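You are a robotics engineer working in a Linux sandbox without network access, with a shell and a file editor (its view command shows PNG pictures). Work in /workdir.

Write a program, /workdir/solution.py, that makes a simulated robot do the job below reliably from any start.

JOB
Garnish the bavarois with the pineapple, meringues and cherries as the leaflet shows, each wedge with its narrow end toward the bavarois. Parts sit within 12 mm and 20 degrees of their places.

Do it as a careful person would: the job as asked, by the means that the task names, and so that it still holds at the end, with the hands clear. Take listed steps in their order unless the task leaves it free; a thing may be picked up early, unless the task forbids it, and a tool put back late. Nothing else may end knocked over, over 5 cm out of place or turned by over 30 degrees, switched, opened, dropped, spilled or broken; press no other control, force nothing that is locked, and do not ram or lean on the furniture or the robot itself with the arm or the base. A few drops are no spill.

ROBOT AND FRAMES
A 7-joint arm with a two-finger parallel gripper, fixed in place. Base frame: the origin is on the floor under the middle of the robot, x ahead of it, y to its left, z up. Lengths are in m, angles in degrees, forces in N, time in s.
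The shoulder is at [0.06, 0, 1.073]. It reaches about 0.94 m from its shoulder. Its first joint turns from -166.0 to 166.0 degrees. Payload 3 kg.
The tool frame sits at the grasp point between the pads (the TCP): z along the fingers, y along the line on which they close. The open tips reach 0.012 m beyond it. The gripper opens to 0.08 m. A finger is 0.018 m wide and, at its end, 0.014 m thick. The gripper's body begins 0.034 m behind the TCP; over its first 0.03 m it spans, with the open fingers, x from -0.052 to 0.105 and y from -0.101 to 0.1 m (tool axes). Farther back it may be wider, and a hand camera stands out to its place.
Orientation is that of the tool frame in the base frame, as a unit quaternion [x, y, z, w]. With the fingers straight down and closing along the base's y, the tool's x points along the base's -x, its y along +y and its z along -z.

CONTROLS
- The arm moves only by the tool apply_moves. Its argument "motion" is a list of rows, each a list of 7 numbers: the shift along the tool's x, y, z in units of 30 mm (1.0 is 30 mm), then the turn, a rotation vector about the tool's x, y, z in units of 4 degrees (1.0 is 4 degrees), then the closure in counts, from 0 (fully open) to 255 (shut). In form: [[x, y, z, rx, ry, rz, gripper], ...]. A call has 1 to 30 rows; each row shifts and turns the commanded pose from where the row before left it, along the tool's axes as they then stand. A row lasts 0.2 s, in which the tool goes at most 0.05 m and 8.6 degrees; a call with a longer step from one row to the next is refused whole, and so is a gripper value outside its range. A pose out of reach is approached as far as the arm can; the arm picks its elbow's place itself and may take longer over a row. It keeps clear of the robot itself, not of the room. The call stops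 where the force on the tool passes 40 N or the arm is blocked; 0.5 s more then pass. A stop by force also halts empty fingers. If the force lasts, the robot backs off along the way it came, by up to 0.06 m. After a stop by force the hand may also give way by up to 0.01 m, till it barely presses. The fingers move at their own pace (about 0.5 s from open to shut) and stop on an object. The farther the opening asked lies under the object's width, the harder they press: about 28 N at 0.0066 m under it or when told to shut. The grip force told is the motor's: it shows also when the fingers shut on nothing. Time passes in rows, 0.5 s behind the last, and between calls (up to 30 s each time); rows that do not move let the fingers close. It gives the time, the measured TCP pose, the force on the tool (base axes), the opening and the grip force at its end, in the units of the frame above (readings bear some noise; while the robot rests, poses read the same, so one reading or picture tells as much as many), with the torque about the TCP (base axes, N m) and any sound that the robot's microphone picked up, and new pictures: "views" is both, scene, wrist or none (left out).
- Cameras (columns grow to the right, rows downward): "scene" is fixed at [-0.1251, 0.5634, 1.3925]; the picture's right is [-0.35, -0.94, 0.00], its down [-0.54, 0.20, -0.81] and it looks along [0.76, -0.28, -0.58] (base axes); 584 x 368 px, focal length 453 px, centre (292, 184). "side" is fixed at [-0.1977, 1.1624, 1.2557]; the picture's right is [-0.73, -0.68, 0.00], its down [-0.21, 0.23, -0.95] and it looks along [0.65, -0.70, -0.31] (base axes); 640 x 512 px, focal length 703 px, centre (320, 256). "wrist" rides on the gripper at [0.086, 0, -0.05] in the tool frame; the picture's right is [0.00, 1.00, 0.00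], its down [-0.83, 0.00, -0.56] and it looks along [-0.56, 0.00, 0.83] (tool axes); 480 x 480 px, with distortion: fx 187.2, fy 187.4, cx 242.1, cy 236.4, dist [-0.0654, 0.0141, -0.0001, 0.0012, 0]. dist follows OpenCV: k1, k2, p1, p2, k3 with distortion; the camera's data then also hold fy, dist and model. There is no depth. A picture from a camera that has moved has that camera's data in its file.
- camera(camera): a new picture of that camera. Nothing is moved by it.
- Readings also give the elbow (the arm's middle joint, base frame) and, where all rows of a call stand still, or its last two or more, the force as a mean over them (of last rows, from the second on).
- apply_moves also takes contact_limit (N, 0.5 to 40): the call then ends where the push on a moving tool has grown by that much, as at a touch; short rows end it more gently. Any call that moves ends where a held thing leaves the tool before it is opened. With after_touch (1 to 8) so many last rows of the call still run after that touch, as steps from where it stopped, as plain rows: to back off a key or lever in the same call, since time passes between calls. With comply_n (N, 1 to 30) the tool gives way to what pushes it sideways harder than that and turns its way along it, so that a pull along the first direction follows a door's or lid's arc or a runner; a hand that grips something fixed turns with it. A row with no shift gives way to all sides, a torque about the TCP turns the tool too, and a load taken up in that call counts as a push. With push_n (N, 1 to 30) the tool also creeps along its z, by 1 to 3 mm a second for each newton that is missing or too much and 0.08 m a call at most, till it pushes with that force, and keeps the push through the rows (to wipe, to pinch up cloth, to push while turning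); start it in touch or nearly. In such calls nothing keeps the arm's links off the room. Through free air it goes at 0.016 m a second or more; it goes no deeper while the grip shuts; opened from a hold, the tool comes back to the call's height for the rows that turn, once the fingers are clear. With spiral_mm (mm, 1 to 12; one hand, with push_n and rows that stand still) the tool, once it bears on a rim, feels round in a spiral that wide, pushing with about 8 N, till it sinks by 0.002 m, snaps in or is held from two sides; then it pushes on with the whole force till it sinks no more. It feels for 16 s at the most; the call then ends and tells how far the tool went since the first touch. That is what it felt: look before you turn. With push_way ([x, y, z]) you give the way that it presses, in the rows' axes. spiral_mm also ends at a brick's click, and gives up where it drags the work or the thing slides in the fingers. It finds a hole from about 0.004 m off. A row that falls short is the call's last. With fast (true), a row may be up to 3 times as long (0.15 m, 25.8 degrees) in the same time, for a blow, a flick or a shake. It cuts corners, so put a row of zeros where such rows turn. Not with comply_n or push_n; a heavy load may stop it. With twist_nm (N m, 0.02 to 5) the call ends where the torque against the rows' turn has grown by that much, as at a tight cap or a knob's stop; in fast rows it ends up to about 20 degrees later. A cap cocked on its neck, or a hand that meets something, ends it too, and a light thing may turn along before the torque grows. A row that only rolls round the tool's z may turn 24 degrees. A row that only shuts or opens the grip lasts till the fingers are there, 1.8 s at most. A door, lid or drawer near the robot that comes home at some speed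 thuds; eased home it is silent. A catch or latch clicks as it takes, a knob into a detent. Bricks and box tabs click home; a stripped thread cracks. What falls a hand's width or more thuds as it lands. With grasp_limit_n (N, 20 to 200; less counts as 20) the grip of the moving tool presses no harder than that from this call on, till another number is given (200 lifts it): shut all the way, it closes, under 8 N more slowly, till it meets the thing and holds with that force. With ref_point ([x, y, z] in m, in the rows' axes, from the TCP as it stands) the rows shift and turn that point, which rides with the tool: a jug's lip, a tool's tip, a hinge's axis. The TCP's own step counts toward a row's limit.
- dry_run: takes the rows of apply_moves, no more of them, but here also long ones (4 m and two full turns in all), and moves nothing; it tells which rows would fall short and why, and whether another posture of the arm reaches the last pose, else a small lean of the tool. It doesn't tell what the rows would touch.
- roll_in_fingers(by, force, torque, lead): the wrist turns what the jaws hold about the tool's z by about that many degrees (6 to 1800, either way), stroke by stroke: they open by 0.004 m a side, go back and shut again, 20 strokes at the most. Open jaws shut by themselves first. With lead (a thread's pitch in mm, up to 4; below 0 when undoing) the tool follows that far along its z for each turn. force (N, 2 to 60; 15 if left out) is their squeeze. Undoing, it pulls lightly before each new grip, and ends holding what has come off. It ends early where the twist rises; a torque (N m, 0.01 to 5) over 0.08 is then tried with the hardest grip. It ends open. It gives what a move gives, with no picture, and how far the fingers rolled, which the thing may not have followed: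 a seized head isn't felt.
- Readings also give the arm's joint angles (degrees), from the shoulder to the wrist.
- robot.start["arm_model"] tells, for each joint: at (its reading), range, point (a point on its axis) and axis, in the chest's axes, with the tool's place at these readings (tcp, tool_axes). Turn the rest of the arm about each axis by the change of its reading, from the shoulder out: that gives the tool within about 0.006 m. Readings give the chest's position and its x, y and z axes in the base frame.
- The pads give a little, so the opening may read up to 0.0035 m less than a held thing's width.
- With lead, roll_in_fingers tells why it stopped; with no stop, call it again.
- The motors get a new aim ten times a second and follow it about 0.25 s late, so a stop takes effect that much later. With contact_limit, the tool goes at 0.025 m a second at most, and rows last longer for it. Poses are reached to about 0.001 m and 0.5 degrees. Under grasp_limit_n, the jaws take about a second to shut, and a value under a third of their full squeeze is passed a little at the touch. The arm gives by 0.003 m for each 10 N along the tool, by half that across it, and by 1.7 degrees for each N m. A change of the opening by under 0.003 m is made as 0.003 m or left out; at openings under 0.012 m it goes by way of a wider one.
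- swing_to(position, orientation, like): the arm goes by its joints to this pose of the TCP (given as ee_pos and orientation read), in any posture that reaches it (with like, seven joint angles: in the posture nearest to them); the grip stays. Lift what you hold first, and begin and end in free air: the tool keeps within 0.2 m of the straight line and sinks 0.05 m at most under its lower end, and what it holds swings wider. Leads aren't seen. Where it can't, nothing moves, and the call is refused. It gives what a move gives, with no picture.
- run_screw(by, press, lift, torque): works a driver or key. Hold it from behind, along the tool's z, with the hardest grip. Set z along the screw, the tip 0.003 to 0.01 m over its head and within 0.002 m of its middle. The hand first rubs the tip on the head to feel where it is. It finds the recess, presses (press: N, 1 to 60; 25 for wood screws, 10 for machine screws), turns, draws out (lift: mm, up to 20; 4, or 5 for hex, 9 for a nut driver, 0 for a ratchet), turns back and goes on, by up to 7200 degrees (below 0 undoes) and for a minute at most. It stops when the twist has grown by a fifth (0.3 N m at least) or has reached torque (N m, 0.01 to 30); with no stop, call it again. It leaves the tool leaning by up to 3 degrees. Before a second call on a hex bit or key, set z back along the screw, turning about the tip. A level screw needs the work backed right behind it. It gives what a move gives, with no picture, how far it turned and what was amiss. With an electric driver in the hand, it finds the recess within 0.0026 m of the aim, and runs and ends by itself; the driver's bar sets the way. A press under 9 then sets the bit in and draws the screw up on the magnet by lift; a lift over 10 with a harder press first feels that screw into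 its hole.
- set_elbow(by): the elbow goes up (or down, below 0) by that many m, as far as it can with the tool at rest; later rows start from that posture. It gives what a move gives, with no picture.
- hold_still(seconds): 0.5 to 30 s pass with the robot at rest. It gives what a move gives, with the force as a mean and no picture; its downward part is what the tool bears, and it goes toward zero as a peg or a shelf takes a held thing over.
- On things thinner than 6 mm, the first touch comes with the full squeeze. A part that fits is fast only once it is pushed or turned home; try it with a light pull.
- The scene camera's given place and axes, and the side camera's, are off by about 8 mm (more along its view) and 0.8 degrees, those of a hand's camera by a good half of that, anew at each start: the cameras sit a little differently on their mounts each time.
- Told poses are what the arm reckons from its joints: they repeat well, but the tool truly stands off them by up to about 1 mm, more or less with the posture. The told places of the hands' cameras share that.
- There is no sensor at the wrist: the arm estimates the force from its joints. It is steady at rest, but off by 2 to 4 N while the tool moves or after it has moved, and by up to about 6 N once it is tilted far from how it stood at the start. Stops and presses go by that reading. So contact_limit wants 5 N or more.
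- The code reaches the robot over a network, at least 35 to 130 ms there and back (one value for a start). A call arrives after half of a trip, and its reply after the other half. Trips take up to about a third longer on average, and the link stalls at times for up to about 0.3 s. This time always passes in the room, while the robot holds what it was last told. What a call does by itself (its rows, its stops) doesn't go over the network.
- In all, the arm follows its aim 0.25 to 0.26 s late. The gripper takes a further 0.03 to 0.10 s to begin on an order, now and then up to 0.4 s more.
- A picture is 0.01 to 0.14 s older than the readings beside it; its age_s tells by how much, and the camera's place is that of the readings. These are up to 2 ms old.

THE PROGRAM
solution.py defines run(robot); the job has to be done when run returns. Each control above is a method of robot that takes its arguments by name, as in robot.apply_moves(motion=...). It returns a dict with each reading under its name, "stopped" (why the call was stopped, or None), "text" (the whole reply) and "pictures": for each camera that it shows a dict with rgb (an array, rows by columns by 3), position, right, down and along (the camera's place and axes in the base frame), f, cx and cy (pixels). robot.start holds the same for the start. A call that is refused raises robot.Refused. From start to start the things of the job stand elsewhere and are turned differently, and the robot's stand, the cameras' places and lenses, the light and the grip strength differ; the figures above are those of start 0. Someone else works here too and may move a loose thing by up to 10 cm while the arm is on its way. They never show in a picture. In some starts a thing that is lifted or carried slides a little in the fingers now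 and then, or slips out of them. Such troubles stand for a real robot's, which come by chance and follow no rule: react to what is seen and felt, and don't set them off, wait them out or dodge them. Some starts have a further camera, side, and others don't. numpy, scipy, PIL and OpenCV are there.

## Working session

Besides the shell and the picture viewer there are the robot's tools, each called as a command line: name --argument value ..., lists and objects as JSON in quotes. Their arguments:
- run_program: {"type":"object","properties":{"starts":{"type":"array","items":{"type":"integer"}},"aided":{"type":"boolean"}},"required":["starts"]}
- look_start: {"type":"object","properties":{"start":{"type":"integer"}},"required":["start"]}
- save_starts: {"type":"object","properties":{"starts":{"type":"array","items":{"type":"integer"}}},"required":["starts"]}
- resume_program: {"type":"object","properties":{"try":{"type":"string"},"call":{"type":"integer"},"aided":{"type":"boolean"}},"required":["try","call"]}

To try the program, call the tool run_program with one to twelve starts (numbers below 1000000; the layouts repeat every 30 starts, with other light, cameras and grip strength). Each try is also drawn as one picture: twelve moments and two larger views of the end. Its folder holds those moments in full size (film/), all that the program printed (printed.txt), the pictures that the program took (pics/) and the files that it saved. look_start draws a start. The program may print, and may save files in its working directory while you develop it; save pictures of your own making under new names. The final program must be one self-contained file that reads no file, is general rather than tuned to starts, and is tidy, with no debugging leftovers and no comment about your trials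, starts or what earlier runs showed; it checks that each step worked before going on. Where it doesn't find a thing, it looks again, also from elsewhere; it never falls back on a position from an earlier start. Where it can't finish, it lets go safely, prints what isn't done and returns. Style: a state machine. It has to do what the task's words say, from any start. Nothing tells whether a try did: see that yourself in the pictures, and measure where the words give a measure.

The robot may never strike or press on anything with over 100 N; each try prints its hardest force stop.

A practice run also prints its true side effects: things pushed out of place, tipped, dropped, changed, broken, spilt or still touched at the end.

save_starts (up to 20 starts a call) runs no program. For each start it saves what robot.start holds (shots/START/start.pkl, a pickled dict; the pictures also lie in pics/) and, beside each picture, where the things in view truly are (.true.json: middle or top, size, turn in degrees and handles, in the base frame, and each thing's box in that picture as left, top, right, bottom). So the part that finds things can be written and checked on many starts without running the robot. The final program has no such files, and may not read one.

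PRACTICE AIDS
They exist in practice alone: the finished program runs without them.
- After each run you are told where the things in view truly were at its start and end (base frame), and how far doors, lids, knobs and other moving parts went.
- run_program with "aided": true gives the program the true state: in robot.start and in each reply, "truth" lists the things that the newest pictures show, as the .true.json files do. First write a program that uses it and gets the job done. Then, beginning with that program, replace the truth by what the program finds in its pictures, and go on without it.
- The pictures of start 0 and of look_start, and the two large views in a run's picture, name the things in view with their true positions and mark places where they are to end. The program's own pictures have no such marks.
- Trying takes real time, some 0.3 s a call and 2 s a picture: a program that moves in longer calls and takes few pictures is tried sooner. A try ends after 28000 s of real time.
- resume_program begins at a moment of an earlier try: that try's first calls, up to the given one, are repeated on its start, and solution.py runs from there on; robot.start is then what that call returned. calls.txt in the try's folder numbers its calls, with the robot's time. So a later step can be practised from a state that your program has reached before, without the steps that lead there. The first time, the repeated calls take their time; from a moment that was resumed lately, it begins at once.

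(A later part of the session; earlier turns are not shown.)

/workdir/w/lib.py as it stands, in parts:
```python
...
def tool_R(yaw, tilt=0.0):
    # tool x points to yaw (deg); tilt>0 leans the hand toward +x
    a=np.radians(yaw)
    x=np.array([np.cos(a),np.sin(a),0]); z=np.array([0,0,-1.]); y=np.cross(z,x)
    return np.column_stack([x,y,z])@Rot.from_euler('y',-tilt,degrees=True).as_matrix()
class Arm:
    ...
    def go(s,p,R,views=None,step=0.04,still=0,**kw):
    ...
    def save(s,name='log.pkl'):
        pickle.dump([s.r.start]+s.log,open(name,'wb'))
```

```bash
cd /workdir; d=$(ls -d runs/* | tail -1); cut -c1-200 $d/printed.txt | head -120
```

```text
wedge [0.375 0.038 0.744] -> [ 0.468 -0.363  0.755] cost 0.26 lean 20 turn 15 -48 t 29.1
  ! hover [1.3 0.8 3.3] 0.3 [-101.2, -14.6, 115.3, 156.7, 16.6, 38.3, -24.4] None
    down rel [-1.5 -0.   7.3] yaw -180.0 tilt 0 open 0.0368 0.0 F [-0.2, -0.8, 2.4]  []
    close rel [-1.5 -0.1  7.3] yaw -180.0 tilt 0 open 0.023 19.7 F [-0.2, -1.0, 2.4]  []
    lift rel [-1.6  0.1  7.6] yaw -180.0 tilt 0 open 0.0228 18.6 F [-0.3, -0.4, 0.7]  []
    carry rel [-1.9 -0.7  5.9] yaw -179.4 tilt 0 open 0.0228 19.3 F [-1.2, -0.3, 1.7]  []
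    put rel [-2.4 -0.1  6.5] yaw -179.8 tilt 0 open 0.0228 18.9 F [-1.8, 0.2, 3.1]  []
    placed err [ 0. -1.] [0.748, 0.764] yaw 0.0 tilt 0
wedge [ 0.465 -0.035  0.744] -> [ 0.37  -0.265  0.755] cost 0.33 lean 0 turn -48 40 t 49.6
    down rel [-0.6  0.2  5.6] yaw -0.4 tilt 0 open 0.0377 0.0 F [-0.7, 0.2, 1.6]  []
    close rel [-0.2 -0.3  5.8] yaw 0.6 tilt 0 open 0.0237 20.4 F [-0.5, 0.2, 1.3]  []
    lift rel [ 0.2 -0.7  6. ] yaw 0.1 tilt 0 open 0.0237 20.4 F [-0.6, 0.9, 0.5]  []
    carry rel [ 0.1 -0.1  5.5] yaw 0.1 tilt 0 open 0.0237 20.3 F [-0.1, -0.4, 0.5]  []
  ! put [-0.2 -0.6  2.3] 1.0 [-78.5, 23.0, 28.0, 149.4, -47.3, 13.6, -6.0] None
    put rel [-0.1  0.6  5.3] yaw 0.1 tilt 1 open 0.0237 20.3 F [-1.7, -1.2, 10.4]  []
  ! away [ 0.4  0.7 -2.3] 1.2 [-88.3, 14.4, 42.0, 152.2, -30.9, 20.7, -17.8] None
    placed err [0. 0.] [0.748, 0.764] yaw 0.0 tilt 0
wedge [0.446 0.053 0.744] -> [ 0.468 -0.167  0.755] cost 0.34 lean 0 turn 34 -67 t 65.5
    down rel [-0.  -0.6  6.3] yaw -0.1 tilt 0 open 0.0377 0.0 F [-0.4, -0.3, 1.5]  []
    close rel [-0.6  0.2  6.4] yaw -0.1 tilt 0 open 0.0235 18.5 F [-0.3, -0.3, 1.5]  []
    lift rel [-0.4 -0.1  6.8] yaw -0.1 tilt 0 open 0.0235 17.8 F [0.1, 1.1, -0.5]  []
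    carry rel [-0.6 -0.8  6.3] yaw -0.1 tilt 0 open 0.0235 18.2 F [-0.7, -0.7, 2.1]  []
  ! put [0.3 0.3 3.5] 0.3 [-39.2, 22.0, 12.9, 146.0, -20.4, 13.3, 82.6] stopped in row 4: the force on the tool passed its limit at 40 N (the readings are from after the stop); the commanded pose is n
    put rel [-1.3 -1.3  6.5] yaw -0.1 tilt 0 open 0.0235 19.1 F [-0.8, -0.5, 1.2] stopped in row 4: the force on the tool passed its limit at 40 N (the readings are from after the stop); the commanded
    placed err [-1. -1.] [0.748, 0.764] yaw 0.0 tilt 0
wedge [ 0.395 -0.05   0.744] -> [ 0.566 -0.265  0.755] cost 0.40 lean 15 turn -49 27 t 83.0
    down rel [-0.3  0.6  8.1] yaw -180.0 tilt 0 open 0.0384 0.2 F [-2.0, 0.4, 2.0]  []
    close rel [ 0.1 -0.2  8.4] yaw -180.0 tilt 1 open 0.0237 19.1 F [-1.9, 0.4, 2.0]  []
    lift rel [-0.5 -0.4  7.8] yaw -180.0 tilt 1 open 0.0237 18.6 F [-0.4, 0.5, 0.8]  []
    carry rel [-0.1  0.4  8.6] yaw 179.9 tilt 0 open 0.0237 18.4 F [-1.1, -1.3, 0.7]  []
    put rel [0.7 0.6 7.9] yaw -180.0 tilt 0 open 0.0237 18.4 F [-1.1, -0.1, 1.6]  []
    placed err [-2.  0.] [0.748, 0.764] yaw 0.0 tilt 0
meringue [ 0.492 -0.591  0.744] -> [ 0.399 -0.334  0.755] cost 0.30 lean 0 turn 22 90 t 100.3
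    down rel [ 0.  -0.5  1.2] yaw 123.4 tilt 0 open 0.0416 0.0 F [-1.4, 0.0, 1.8]  []
    close rel [ 0.  -0.4  0.2] yaw 123.4 tilt 0 open 0.0228 14.6 F [-1.5, 0.0, 1.8]  []
    lift rel [-0.1  0.3  0.7] yaw 123.4 tilt 0 open 0.0193 18.2 F [-1.0, -1.0, 0.2]  []
    carry rel [-0.6  1.   0.2] yaw 122.6 tilt 0 open 0.0193 18.2 F [0.0, -1.6, 1.4]  []
  ! put [-0.   0.2  3.1] 0.2 [-86.4, 31.1, 34.9, 136.8, -47.3, 24.0, -56.1] stopped in row 4: the force on the tool passed its limit at 40 N (the readings are from after the stop); the commanded pose 
    put rel [-1.   0.6  0.1] yaw 122.7 tilt 0 open 0.0193 17.8 F [-0.4, -1.1, 1.3] stopped in row 4: the force on the tool passed its limit at 40 N (the readings are from after the stop); the commande
    placed err [0.3 1.3] [0.748, 0.775] yaw 123.0 tilt 0
meringue [ 0.552 -0.499  0.744] -> [ 0.399 -0.196  0.755] cost 0.30 lean 0 turn 15 -15 t 118.4
    down rel [-0.  -0.4  1. ] yaw 122.6 tilt 0 open 0.0423 0.1 F [-1.6, -0.4, 1.9]  []
    close rel [-0.  -0.2  0.2] yaw 122.6 tilt 1 open 0.0212 16.3 F [-1.6, -0.4, 1.9]  []
    lift rel [0.1 0.4 0.3] yaw 122.1 tilt 1 open 0.0175 17.4 F [-0.5, -0.3, 0.5]  []
    carry rel [0.1 0.1 0.8] yaw 122.3 tilt 1 open 0.0163 18.0 F [0.1, -1.6, 1.3]  []
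  ! put [-0.5 -0.2  3. ] 0.4 [-56.6, 19.1, 18.4, 153.5, -36.5, 9.9, 41.7] stopped in row 4: the force on the tool passed its limit at 40 N (the readings are from after the stop); the commanded pose is
    put rel [ 0.1 -0.2  1. ] yaw 121.8 tilt 1 open 0.0161 18.5 F [-0.4, -0.5, 1.7] stopped in row 4: the force on the tool passed its limit at 40 N (the readings are from after the stop); the commande
    placed err [-0.7 -0.3] [0.748, 0.775] yaw 122.0 tilt 0
meringue [ 0.49  -0.501  0.744] -> [ 0.537 -0.196  0.755] cost 0.29 lean 20 turn 22 67 t 135.4
    down rel [0.4 0.3 4.1] yaw 118.7 tilt 0 open 0.0421 0.0 F [-1.5, -0.1, 2.2]  []
    close rel [0.8 0.2 3.1] yaw 117.7 tilt 0 open 0.0221 17.6 F [-1.5, -0.2, 2.2]  []
    lift rel [1.2 0.3 3.4] yaw 118.0 tilt 0 open 0.0179 17.6 F [0.1, 0.4, 0.1]  []
    carry rel [1.  0.9 3.1] yaw 117.7 tilt 0 open 0.0156 18.5 F [0.0, -0.6, 1.5]  []
    put rel [1.  0.9 3. ] yaw 117.6 tilt 0 open 0.0156 18.5 F [-1.3, -0.7, 0.6]  []
    placed err [-1.3  0.7] [0.748, 0.775] yaw -62.0 tilt 1
meringue [ 0.554 -0.589  0.744] -> [ 0.537 -0.334  0.755] cost 0.36 lean 15 turn 112 -7 t 152.8
    down rel [ 0.1 -0.1  3.7] yaw 29.5 tilt 0 open 0.0416 0.0 F [-0.6, -0.4, 1.8]  []
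    close rel [ 0.1 -0.2  2.7] yaw 29.4 tilt 0 open 0.0219 19.3 F [-0.4, -0.7, 1.3]  []
    lift rel [-0.4  0.1  2.7] yaw 29.4 tilt 1 open 0.0189 18.4 F [-1.1, -0.8, 0.3]  []
    carry rel [ 1.2 -0.1  3.6] yaw 29.5 tilt 1 open 0.0189 17.9 F [-0.2, 0.2, 1.1]  []
    put rel [ 0.2 -0.1  3.5] yaw 29.5 tilt 1 open 0.0189 18.0 F [-0.7, -0.2, 2.6]  []
    placed err [-0.3  0.3] [0.748, 0.775] yaw -148.0 tilt 1
ring [0.531 0.026 0.744] -> [ 0.468 -0.265  0.818] cost 0.01 lean 0 turn 22 22 t 174.0
  moved {'name': 'pineapple ring', 'centre': [0.47, 0.051, 0.752], 'size': [0.054, 0.051, 0.015], 'yaw': -77.0, 'tilt': 0, 'foot_top_z': [0.744, 0.759]}
ring [0.457 0.056 0.744] -> [ 0.468 -0.265  0.818] cost 0.30 lean 0 turn -30 22 t 178.2
    down rel [0.2 0.4 6.9] yaw 123.9 tilt 0 open 0.0697 0.0 F [-0.2, -0.5, 1.0]  []
    close rel [1.4 0.2 6.1] yaw 124.0 tilt 0 open 0.0499 19.3 F [0.0, 0.0, 1.3]  []
    lift rel [ 0.7 -0.5  6.9] yaw 124.0 tilt 1 open 0.0499 19.0 F [-1.4, 0.1, -0.2]  []
    carry rel [ 1.2 -0.3  6.2] yaw 123.4 tilt 0 open 0.0499 19.6 F [-1.2, 0.1, 2.0]  []
    put rel [1.3 0.7 6.7] yaw 123.4 tilt 0 open 0.0499 19.4 F [-0.4, -0.8, 2.1]  []
    placed err [-1.  1.] [0.818, 0.833] yaw -67.0 tilt 0
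NO PLAN cherry [11, 11, 11, 11]
```

```bash
cd /workdir; cat w/lib.py > solution.py; cat >> solution.py <<'E'
def run(robot):
    a=Arm(robot)
    C=np.array([0.468,-0.265,0])
    def setw(w,n=2):
        a.grip=int(round(255*(1-w/80))); a.last=robot.apply_moves(motion=[[0,0,0,0,0,0,a.grip]]*n)
        print('   W ask %.2f'%(80*(1-a.grip/255)),'open',a.last['opening'],'force',a.last['grasp_force'])
    def st(tag):
        t=min([t for t in a.last['truth'] if t['name']=='meringue'],key=lambda t:np.linalg.norm(t['centre']-a.p))
        print('   W',tag,t['centre'],t['size'],t['yaw'],t['tilt'],'open',a.last['opening'],'force',a.last['grasp_force'])
        return t
    R=tool_R(180)
    a.grip=121
    for p,w in (((0.49,-0.501),27.3),((0.552,-0.499),26.3),((0.492,-0.591),25.4),((0.554,-0.589),24.5)):
        a.go([*p,0.87],R,'wrist',still=1); t=st('hover'); p=t['centre'][:2]
        a.go([*p,0.80],R,'wrist',still=1); t=st('hover'); p=t['centre'][:2]
        a.go([*p,0.80],R); a.go([*p,0.758],R,step=0.015,still=2); st('down')
        setw(w+3.5); setw(w); setw(w); st('closed')
        a.go([*p,0.778],R,step=0.01,still=2); st('lifted')
        a.go([p[0]-0.05,p[1],0.778],R,'wrist'); a.go([*p,0.778],R,still=2); st('shaken')
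        a.go([*p,0.759],R,step=0.01,still=2); st('down')
        setw(42); a.go([*p,0.87],R); st('left')
    a.grip=255
    for x,y in ((0.098,0),(0.09,0.05),(0.085,0.08),(0.08,0.12),(0.09,-0.05),(0.085,-0.08),(0.08,-0.12),(0.104,0),(0.108,0)):
        p=C+[-x,y,0]
        a.go(p+[0,0,0.86],R); a.go(p+[0,0,0.789],R,still=2)
        r=a.go(p+[0,0,0.769],R,step=0.001,contact_limit=5)
        print('   TOUCH',x,y,(a.p-C).round(4),bool(r['stopped']),r['ft_force'],r['torque'])
        a.go(p+[0,0,0.86],R)
    a.save()
E
```

```text
(no output)
```

run_program --starts '[25]' --aided true

```text
start 25: the program ran to its end; ended at 143 s after 88 calls; force stops 0; side effects: none; picture: runs/007_start25/film.png
truly, at the start (base frame, m): pineapple ring middle [0.531, 0.026, 0.751], turned -78.0 degrees; pineapple wedge middle [0.395, -0.05, 0.752], turned -58.0 degrees; meringue middle [0.554, -0.589, 0.757], turned -88.0 degrees; cocktail cherry middle [0.435, -0.592, 0.753], turned -88.0 degrees; pineapple wedge middle [0.375, 0.038, 0.752], turned 22.0 degrees; meringue middle [0.552, -0.499, 0.757], turned -88.0 degrees; cocktail cherry middle [0.433, -0.502, 0.753], turned -88.0 degrees; pineapple wedge middle [0.465, -0.035, 0.752], turned 127.0 degrees; meringue middle [0.492, -0.591, 0.757], turned -88.0 degrees; cocktail cherry middle [0.382, -0.594, 0.753], turned -88.0 degrees; pineapple wedge middle [0.446, 0.053, 0.752], turned -138.0 degrees; meringue middle [0.49, -0.501, 0.757], turned -88.0 degrees; cocktail cherry middle [0.38, -0.504, 0.753], turned -88.0 degrees; bavarois middle [0.468, -0.265, 0.779], turned -90.0 degrees; baking tray middle [0.458, 0.01, 0.746], turned -78.0 degrees; leaflet middle [0.758, -0.155, 0.873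], turned -100.0 degrees
truly, at the end (base frame, m): pineapple ring middle [0.531, 0.026, 0.751], turned -78.0 degrees; pineapple wedge middle [0.395, -0.05, 0.752], turned -58.0 degrees; meringue middle [0.557, -0.586, 0.757], turned -88.0 degrees; cocktail cherry middle [0.436, -0.589, 0.753], turned -88.0 degrees; pineapple wedge middle [0.375, 0.038, 0.752], turned 22.0 degrees; meringue middle [0.553, -0.496, 0.757], turned -88.0 degrees; cocktail cherry middle [0.433, -0.499, 0.753], turned -89.0 degrees; pineapple wedge middle [0.465, -0.035, 0.752], turned 127.0 degrees; meringue middle [0.482, -0.622, 0.757], turned -88.0 degrees; cocktail cherry middle [0.383, -0.59, 0.753], turned -89.0 degrees; pineapple wedge middle [0.446, 0.053, 0.752], turned -138.0 degrees; meringue middle [0.482, -0.5, 0.757], turned -88.0 degrees; cocktail cherry middle [0.381, -0.501, 0.753], turned -89.0 degrees; bavarois middle [0.468, -0.265, 0.779], turned -90.0 degrees; baking tray middle [0.458, 0.01, 0.746], turned -78.0 degrees; baking tray middle [0.469, -0.544, 0.746], turned -88.0 degrees
 err [-0.5 -0.9  0.2] 0.26 q [-21.4, 10.9, -24.4, 142.7, 10.0, 27.6, -54.3] F [-1.8, -0.1, 1.9] open 0.0 28.1 stop None t 118.6
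go [ 0.388 -0.385  0.86 ] err [ 1.4  0.2 -0.3] 0.28 q [-24.2, 15.5, -24.0, 136.0, 12.0, 30.4, -58.0] F [0.0, 0.9, 1.5] open 0.0 27.4 stop None t 119.5
go [ 0.388 -0.385  0.789] err [-1.   0.8 -0.5] 0.28 q [-29.0, 25.9, -17.8, 134.6, 20.3, 21.9, -64.1] F [-0.7, -0.7, 0.4] open 0.0 28.3 stop None t 120.9
go [ 0.388 -0.385  0.769] err [ 1.   0.1 -0.2] 0.38 q [-31.1, 29.0, -15.3, 133.2, 22.6, 20.2, -65.9] F [-0.2, -0.3, 2.1] open 0.0 28.6 stop None t 125.5
   TOUCH 0.08 -0.12 [-0.079  -0.1199  0.7688] False [-0.2, -0.3, 2.1] [0.04, -0.01, 0.17]
go [ 0.388 -0.385  0.86 ] err [ 0.   1.1 -0.3] 0.43 q [-25.0, 15.2, -23.4, 136.3, 12.3, 30.3, -58.1] F [-1.1, -0.7, 0.2] open 0.0 28.2 stop None t 126.7
go [ 0.364 -0.265  0.86 ] err [-0.5  0.2 -0.9] 0.51 q [-17.0, 1.1, -23.9, 156.1, 0.5, 22.5, -41.4] F [-0.6, -0.8, 1.8] open 0.0 27.6 stop None t 128.2
go [ 0.364 -0.265  0.789] err [-0.1 -0.9 -0.3] 0.23 q [-21.7, 15.8, -15.2, 153.3, 19.1, 12.2, -55.1] F [-1.2, 0.2, 2.5] open 0.0 28.2 stop None t 129.6
go [ 0.364 -0.265  0.769] err [-0.5 -0.8  4.2] 0.23 q [-24.5, 18.9, -11.8, 152.5, 21.9, 9.9, -57.3] F [-0.4, -1.0, 2.6] open 0.0 27.7 stop stopped in row 18: the force on the tool changed by as much as was asked; the commanded pose now lies on the row's line, as far along as the tool got t 133.8
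   TOUCH 0.104 0 [-0.1045 -0.0008  0.7732] True [-0.4, -1.0, 2.6] [-0.01, 0.02, 0.17]
go [ 0.364 -0.265  0.86 ] err [-0.4 -0.4 -0.1] 0.41 q [-15.3, 1.1, -25.6, 155.9, 2.0, 23.0, -42.7] F [0.3, 1.4, 2.0] open 0.0 28.3 stop None t 135.0
go [ 0.36  -0.265  0.86 ] err [ 1.1 -0.1 -0.1] 0.26 q [-15.5, 0.8, -25.7, 156.2, 0.5, 23.0, -41.6] F [-0.6, 0.7, 2.7] open 0.0 28.4 stop None t 135.8
go [ 0.36  -0.265  0.789] err [-0.7  0.6  0.4] 0.16 q [-20.4, 15.4, -16.3, 154.1, 20.7, 11.7, -56.4] F [-1.6, -0.8, 0.3] open 0.0 28.0 stop None t 137.2
go [ 0.36  -0.265  0.769] err [-0.1  0.8  4.1] 0.51 q [-24.9, 18.7, -11.2, 153.0, 25.0, 9.3, -60.1] F [-1.5, -1.0, 1.0] open 0.0 27.8 stop stopped in row 19: the force on the tool changed by as much as was asked; the commanded pose now lies on the row's line, as far along as the tool got t 141.5
   TOUCH 0.108 0 [-0.1081  0.0008  0.7731] True [-1.5, -1.0, 1.0] [0.04, -0.26, 0.24]
go [ 0.36  -0.265  0.86 ] err [-0.1 -0.1 -0.1] 0.36 q [-13.7, 0.8, -27.5, 156.1, 0.5, 23.5, -41.7] F [-0.7, -0.2, 0.4] open 0.0 27.7 stop None t 142.7
```

```bash
cd /workdir; d=$(ls -d runs/* | tail -1); grep -E '^   (W|TOUCH)' $d/printed.txt | cut -c1-200
```

```text
   W hover [0.49, -0.501, 0.757] [0.028, 0.027, 0.027] -88.0 0 open 0.0421 force 0.1
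   W hover [0.49, -0.501, 0.757] [0.028, 0.027, 0.027] -88.0 0 open 0.0421 force 0.0
   W down [0.49, -0.501, 0.757] [0.028, 0.027, 0.027] -88.0 0 open 0.0421 force 0.1
   W ask 30.75 open 0.0311 force 0.0
   W ask 27.29 open 0.0276 force 2.0
   W ask 27.29 open 0.0276 force 2.0
   W closed [0.49, -0.5, 0.758] [0.028, 0.027, 0.027] -88.0 0 open 0.0276 force 2.0
   W lifted [0.49, -0.501, 0.778] [0.028, 0.027, 0.027] -88.0 0 open 0.0276 force 1.7
   W shaken [0.489, -0.501, 0.778] [0.028, 0.027, 0.027] -88.0 1 open 0.0276 force 2.5
   W down [0.489, -0.501, 0.759] [0.028, 0.027, 0.027] -88.0 0 open 0.0276 force 2.2
   W ask 42.04 open 0.0414 force 0.2
   W left [0.489, -0.502, 0.757] [0.028, 0.027, 0.027] -88.0 0 open 0.0414 force 0.0
   W hover [0.552, -0.499, 0.757] [0.028, 0.027, 0.027] -88.0 0 open 0.0414 force 0.1
   W hover [0.552, -0.499, 0.757] [0.028, 0.027, 0.027] -88.0 0 open 0.0414 force 0.1
   W down [0.552, -0.499, 0.757] [0.028, 0.027, 0.027] -88.0 0 open 0.0414 force 0.0
   W ask 29.80 open 0.0294 force 0.0
   W ask 26.35 open 0.0274 force 2.0
   W ask 26.35 open 0.0274 force 3.1
   W closed [0.552, -0.499, 0.758] [0.028, 0.027, 0.027] -88.0 0 open 0.0274 force 3.1
   W lifted [0.551, -0.499, 0.777] [0.028, 0.027, 0.027] -88.0 0 open 0.0274 force 3.3
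   W shaken [0.551, -0.498, 0.778] [0.028, 0.027, 0.027] -88.0 0 open 0.0274 force 3.0
   W down [0.552, -0.498, 0.758] [0.028, 0.027, 0.027] -88.0 0 open 0.0274 force 3.2
   W ask 42.04 open 0.0423 force 0.1
   W left [0.552, -0.499, 0.757] [0.028, 0.027, 0.027] -88.0 0 open 0.0423 force 0.1
   W hover [0.492, -0.591, 0.757] [0.028, 0.027, 0.027] -88.0 0 open 0.0423 force 0.0
   W hover [0.482, -0.618, 0.757] [0.028, 0.027, 0.027] -88.0 0 open 0.0423 force 0.1
   W down [0.482, -0.619, 0.757] [0.028, 0.027, 0.027] -88.0 0 open 0.0421 force 0.2
   W ask 28.86 open 0.0292 force 0.5
   W ask 25.41 open 0.0267 force 5.4
   W ask 25.41 open 0.0267 force 5.4
   W closed [0.482, -0.621, 0.757] [0.028, 0.027, 0.027] -88.0 0 open 0.0267 force 5.4
   W lifted [0.482, -0.615, 0.765] [0.028, 0.027, 0.027] -88.0 1 open 0.0267 force 5.6
   W shaken [0.482, -0.618, 0.771] [0.028, 0.027, 0.027] -88.0 1 open 0.0267 force 5.1
   W down [0.482, -0.619, 0.757] [0.028, 0.027, 0.027] -88.0 0 open 0.0265 force 5.3
   W ask 42.04 open 0.0416 force 0.0
   W left [0.482, -0.622, 0.757] [0.028, 0.027, 0.027] -88.0 0 open 0.0416 force 0.1
   W hover [0.555, -0.586, 0.757] [0.028, 0.027, 0.027] -88.0 0 open 0.0416 force 0.0
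   W hover [0.555, -0.586, 0.757] [0.028, 0.027, 0.027] -88.0 0 open 0.0416 force 0.0
   W down [0.555, -0.586, 0.757] [0.028, 0.027, 0.027] -88.0 0 open 0.0416 force 0.0
   W ask 27.92 open 0.0278 force 1.1
   W ask 24.47 open 0.0262 force 8.1
   W ask 24.47 open 0.0262 force 8.5
   W closed [0.555, -0.585, 0.758] [0.028, 0.027, 0.027] -88.0 0 open 0.0262 force 8.5
   W lifted [0.555, -0.586, 0.779] [0.028, 0.027, 0.027] -88.0 0 open 0.0262 force 8.6
   W shaken [0.556, -0.586, 0.778] [0.028, 0.027, 0.027] -88.0 0 open 0.0262 force 8.2
   W down [0.556, -0.586, 0.759] [0.028, 0.027, 0.027] -88.0 0 open 0.0262 force 8.4
   W ask 42.04 open 0.0421 force 0.0
   W left [0.557, -0.586, 0.757] [0.028, 0.027, 0.027] -88.0 0 open 0.0421 force 0.0
   TOUCH 0.098 0 [-9.860e-02 -7.000e-04  7.731e-01] True [-0.8, -0.5, 2.6] [0.02, -0.13, 0.29]
   TOUCH 0.09 0.05 [-0.089   0.0498  0.7729] True [-2.2, 0.3, 2.2] [-0.13, -0.22, 0.15]
   TOUCH 0.085 0.08 [-0.0851  0.0804  0.7689] False [-0.2, -0.6, 2.0] [-0.04, 0.02, 0.03]
   TOUCH 0.08 0.12 [-0.0795  0.1208  0.7689] False [-0.6, -0.4, 3.0] [-0.05, -0.09, 0.27]
   TOUCH 0.09 -0.05 [-0.0895 -0.0501  0.773 ] True [-1.0, -0.8, 2.5] [0.06, -0.2, 0.21]
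   TOUCH 0.085 -0.08 [-0.0856 -0.08    0.7691] False [-0.8, -1.0, 2.1] [0.1, -0.21, 0.22]
   TOUCH 0.08 -0.12 [-0.079  -0.1199  0.7688] False [-0.2, -0.3, 2.1] [0.04, -0.01, 0.17]
   TOUCH 0.104 0 [-0.1045 -0.0008  0.7732] True [-0.4, -1.0, 2.6] [-0.01, 0.02, 0.17]
   TOUCH 0.108 0 [-0.1081  0.0008  0.7731] True [-1.5, -1.0, 1.0] [0.04, -0.26, 0.24]
```

```bash
cd /workdir; d=$(ls -d runs/* | tail -1); grep -E '^go \[ 0.48[0-9] -0.6|^go \[ 0.43' $d/printed.txt | cut -c1-250; python3 - <<'E'
import pickle,glob,numpy as np
L=pickle.load(open(sorted(glob.glob('runs/*'))[-1]+'/log.pkl','rb'))
for r in L[14:26]:
    print(r.get('ee_pos'),[ (t['centre'],t['yaw']) for t in r['truth'] if t['name']=='baking tray' and t['centre'][1]<-0.3], [t['centre'] for t in r['truth'] if t['name']=='meringue'])
E
```

```text
go [ 0.482 -0.618  0.8  ] err [-0.5  0.1  0.2] 0.2 q [-49.0, 56.5, -9.6, 72.3, 10.3, 52.0, -60.7] F [-1.7, -0.3, 1.8] open 0.0423 0.0 stop None t 36.7
go [ 0.482 -0.618  0.758] err [ 0.2 -1.9  5.9] 0.71 q [-49.1, 60.8, -9.4, 70.2, 10.2, 49.2, -60.3] F [-2.8, 2.7, 11.9] open 0.0421 0.2 stop None t 38.3
go [ 0.482 -0.618  0.778] err [-0.2  2.4 -6.4] 0.43 q [-49.2, 59.5, -9.1, 71.1, 10.4, 50.5, -60.4] F [-0.4, 0.0, 0.9] open 0.0267 5.6 stop None t 42.9
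go [ 0.432 -0.618  0.778] err [0.2 0.2 0.5] 0.34 q [-50.5, 53.9, -10.8, 81.2, 12.3, 46.3, -65.7] F [-0.8, -0.9, 1.3] open 0.0267 6.1 stop None t 43.8
go [ 0.482 -0.618  0.778] err [ 0.  -0.2 -1. ] 0.47 q [-48.2, 59.4, -10.7, 70.7, 11.4, 51.0, -61.0] F [-1.8, -0.1, 0.7] open 0.0267 5.1 stop None t 45.2
go [ 0.482 -0.618  0.759] err [-0.2 -1.2  4.9] 0.58 q [-48.6, 60.8, -10.1, 70.5, 11.9, 49.2, -61.5] F [-3.3, 1.8, 9.7] open 0.0265 5.3 stop None t 46.6
go [ 0.482 -0.618  0.87 ] err [ 0.3 -0.3 -5.1] 0.26 q [-47.7, 50.5, -11.3, 73.2, 10.2, 57.4, -60.6] F [-1.2, 0.1, 1.3] open 0.0416 0.1 stop None t 50.0
[0.5517, -0.4989, 0.7779] [([0.468, -0.546, 0.746], -88.0)] [[0.554, -0.589, 0.757], [0.551, -0.499, 0.777], [0.492, -0.591, 0.757], [0.489, -0.502, 0.757]]
[0.5028, -0.4995, 0.7774] [([0.468, -0.546, 0.746], -88.0)] [[0.554, -0.589, 0.757], [0.502, -0.499, 0.776], [0.492, -0.591, 0.757], [0.481, -0.503, 0.757]]
[0.551, -0.4986, 0.7788] [([0.468, -0.546, 0.746], -88.0)] [[0.554, -0.589, 0.757], [0.551, -0.498, 0.778], [0.492, -0.591, 0.757], [0.481, -0.503, 0.757]]
[0.5522, -0.4986, 0.7586] [([0.468, -0.546, 0.746], -88.0)] [[0.554, -0.589, 0.757], [0.552, -0.498, 0.758], [0.492, -0.591, 0.757], [0.481, -0.503, 0.757]]
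[0.5517, -0.5004, 0.8698] [([0.468, -0.546, 0.746], -88.0)] [[0.554, -0.589, 0.757], [0.552, -0.499, 0.757], [0.492, -0.591, 0.757], [0.481, -0.503, 0.757]]
[0.4925, -0.5904, 0.8693] [([0.468, -0.546, 0.746], -88.0)] [[0.554, -0.589, 0.757], [0.552, -0.499, 0.757], [0.492, -0.591, 0.757], [0.481, -0.503, 0.757]]
[0.4929, -0.5912, 0.8006] [([0.468, -0.546, 0.746], -88.0)] [[0.554, -0.589, 0.757], [0.552, -0.499, 0.757], [0.482, -0.618, 0.757], [0.481, -0.503, 0.757]]
[0.4815, -0.6179, 0.8002] [([0.468, -0.546, 0.746], -88.0)] [[0.554, -0.589, 0.757], [0.552, -0.499, 0.757], [0.482, -0.618, 0.757], [0.481, -0.503, 0.757]]
[0.4822, -0.6199, 0.7639] [([0.468, -0.547, 0.746], -88.0)] [[0.554, -0.59, 0.757], [0.552, -0.499, 0.757], [0.482, -0.619, 0.757], [0.481, -0.503, 0.757]]
[0.4818, -0.6156, 0.7716] [([0.468, -0.54, 0.746], -88.0)] [[0.554, -0.583, 0.757], [0.552, -0.493, 0.757], [0.482, -0.615, 0.765], [0.481, -0.497, 0.757]]
[0.4322, -0.6178, 0.7785] [([0.468, -0.54, 0.746], -88.0)] [[0.554, -0.583, 0.757], [0.552, -0.493, 0.757], [0.432, -0.617, 0.772], [0.481, -0.497, 0.757]]
[0.482, -0.6182, 0.777] [([0.468, -0.54, 0.746], -88.0)] [[0.554, -0.583, 0.757], [0.552, -0.493, 0.757], [0.482, -0.618, 0.771], [0.481, -0.497, 0.757]]
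```

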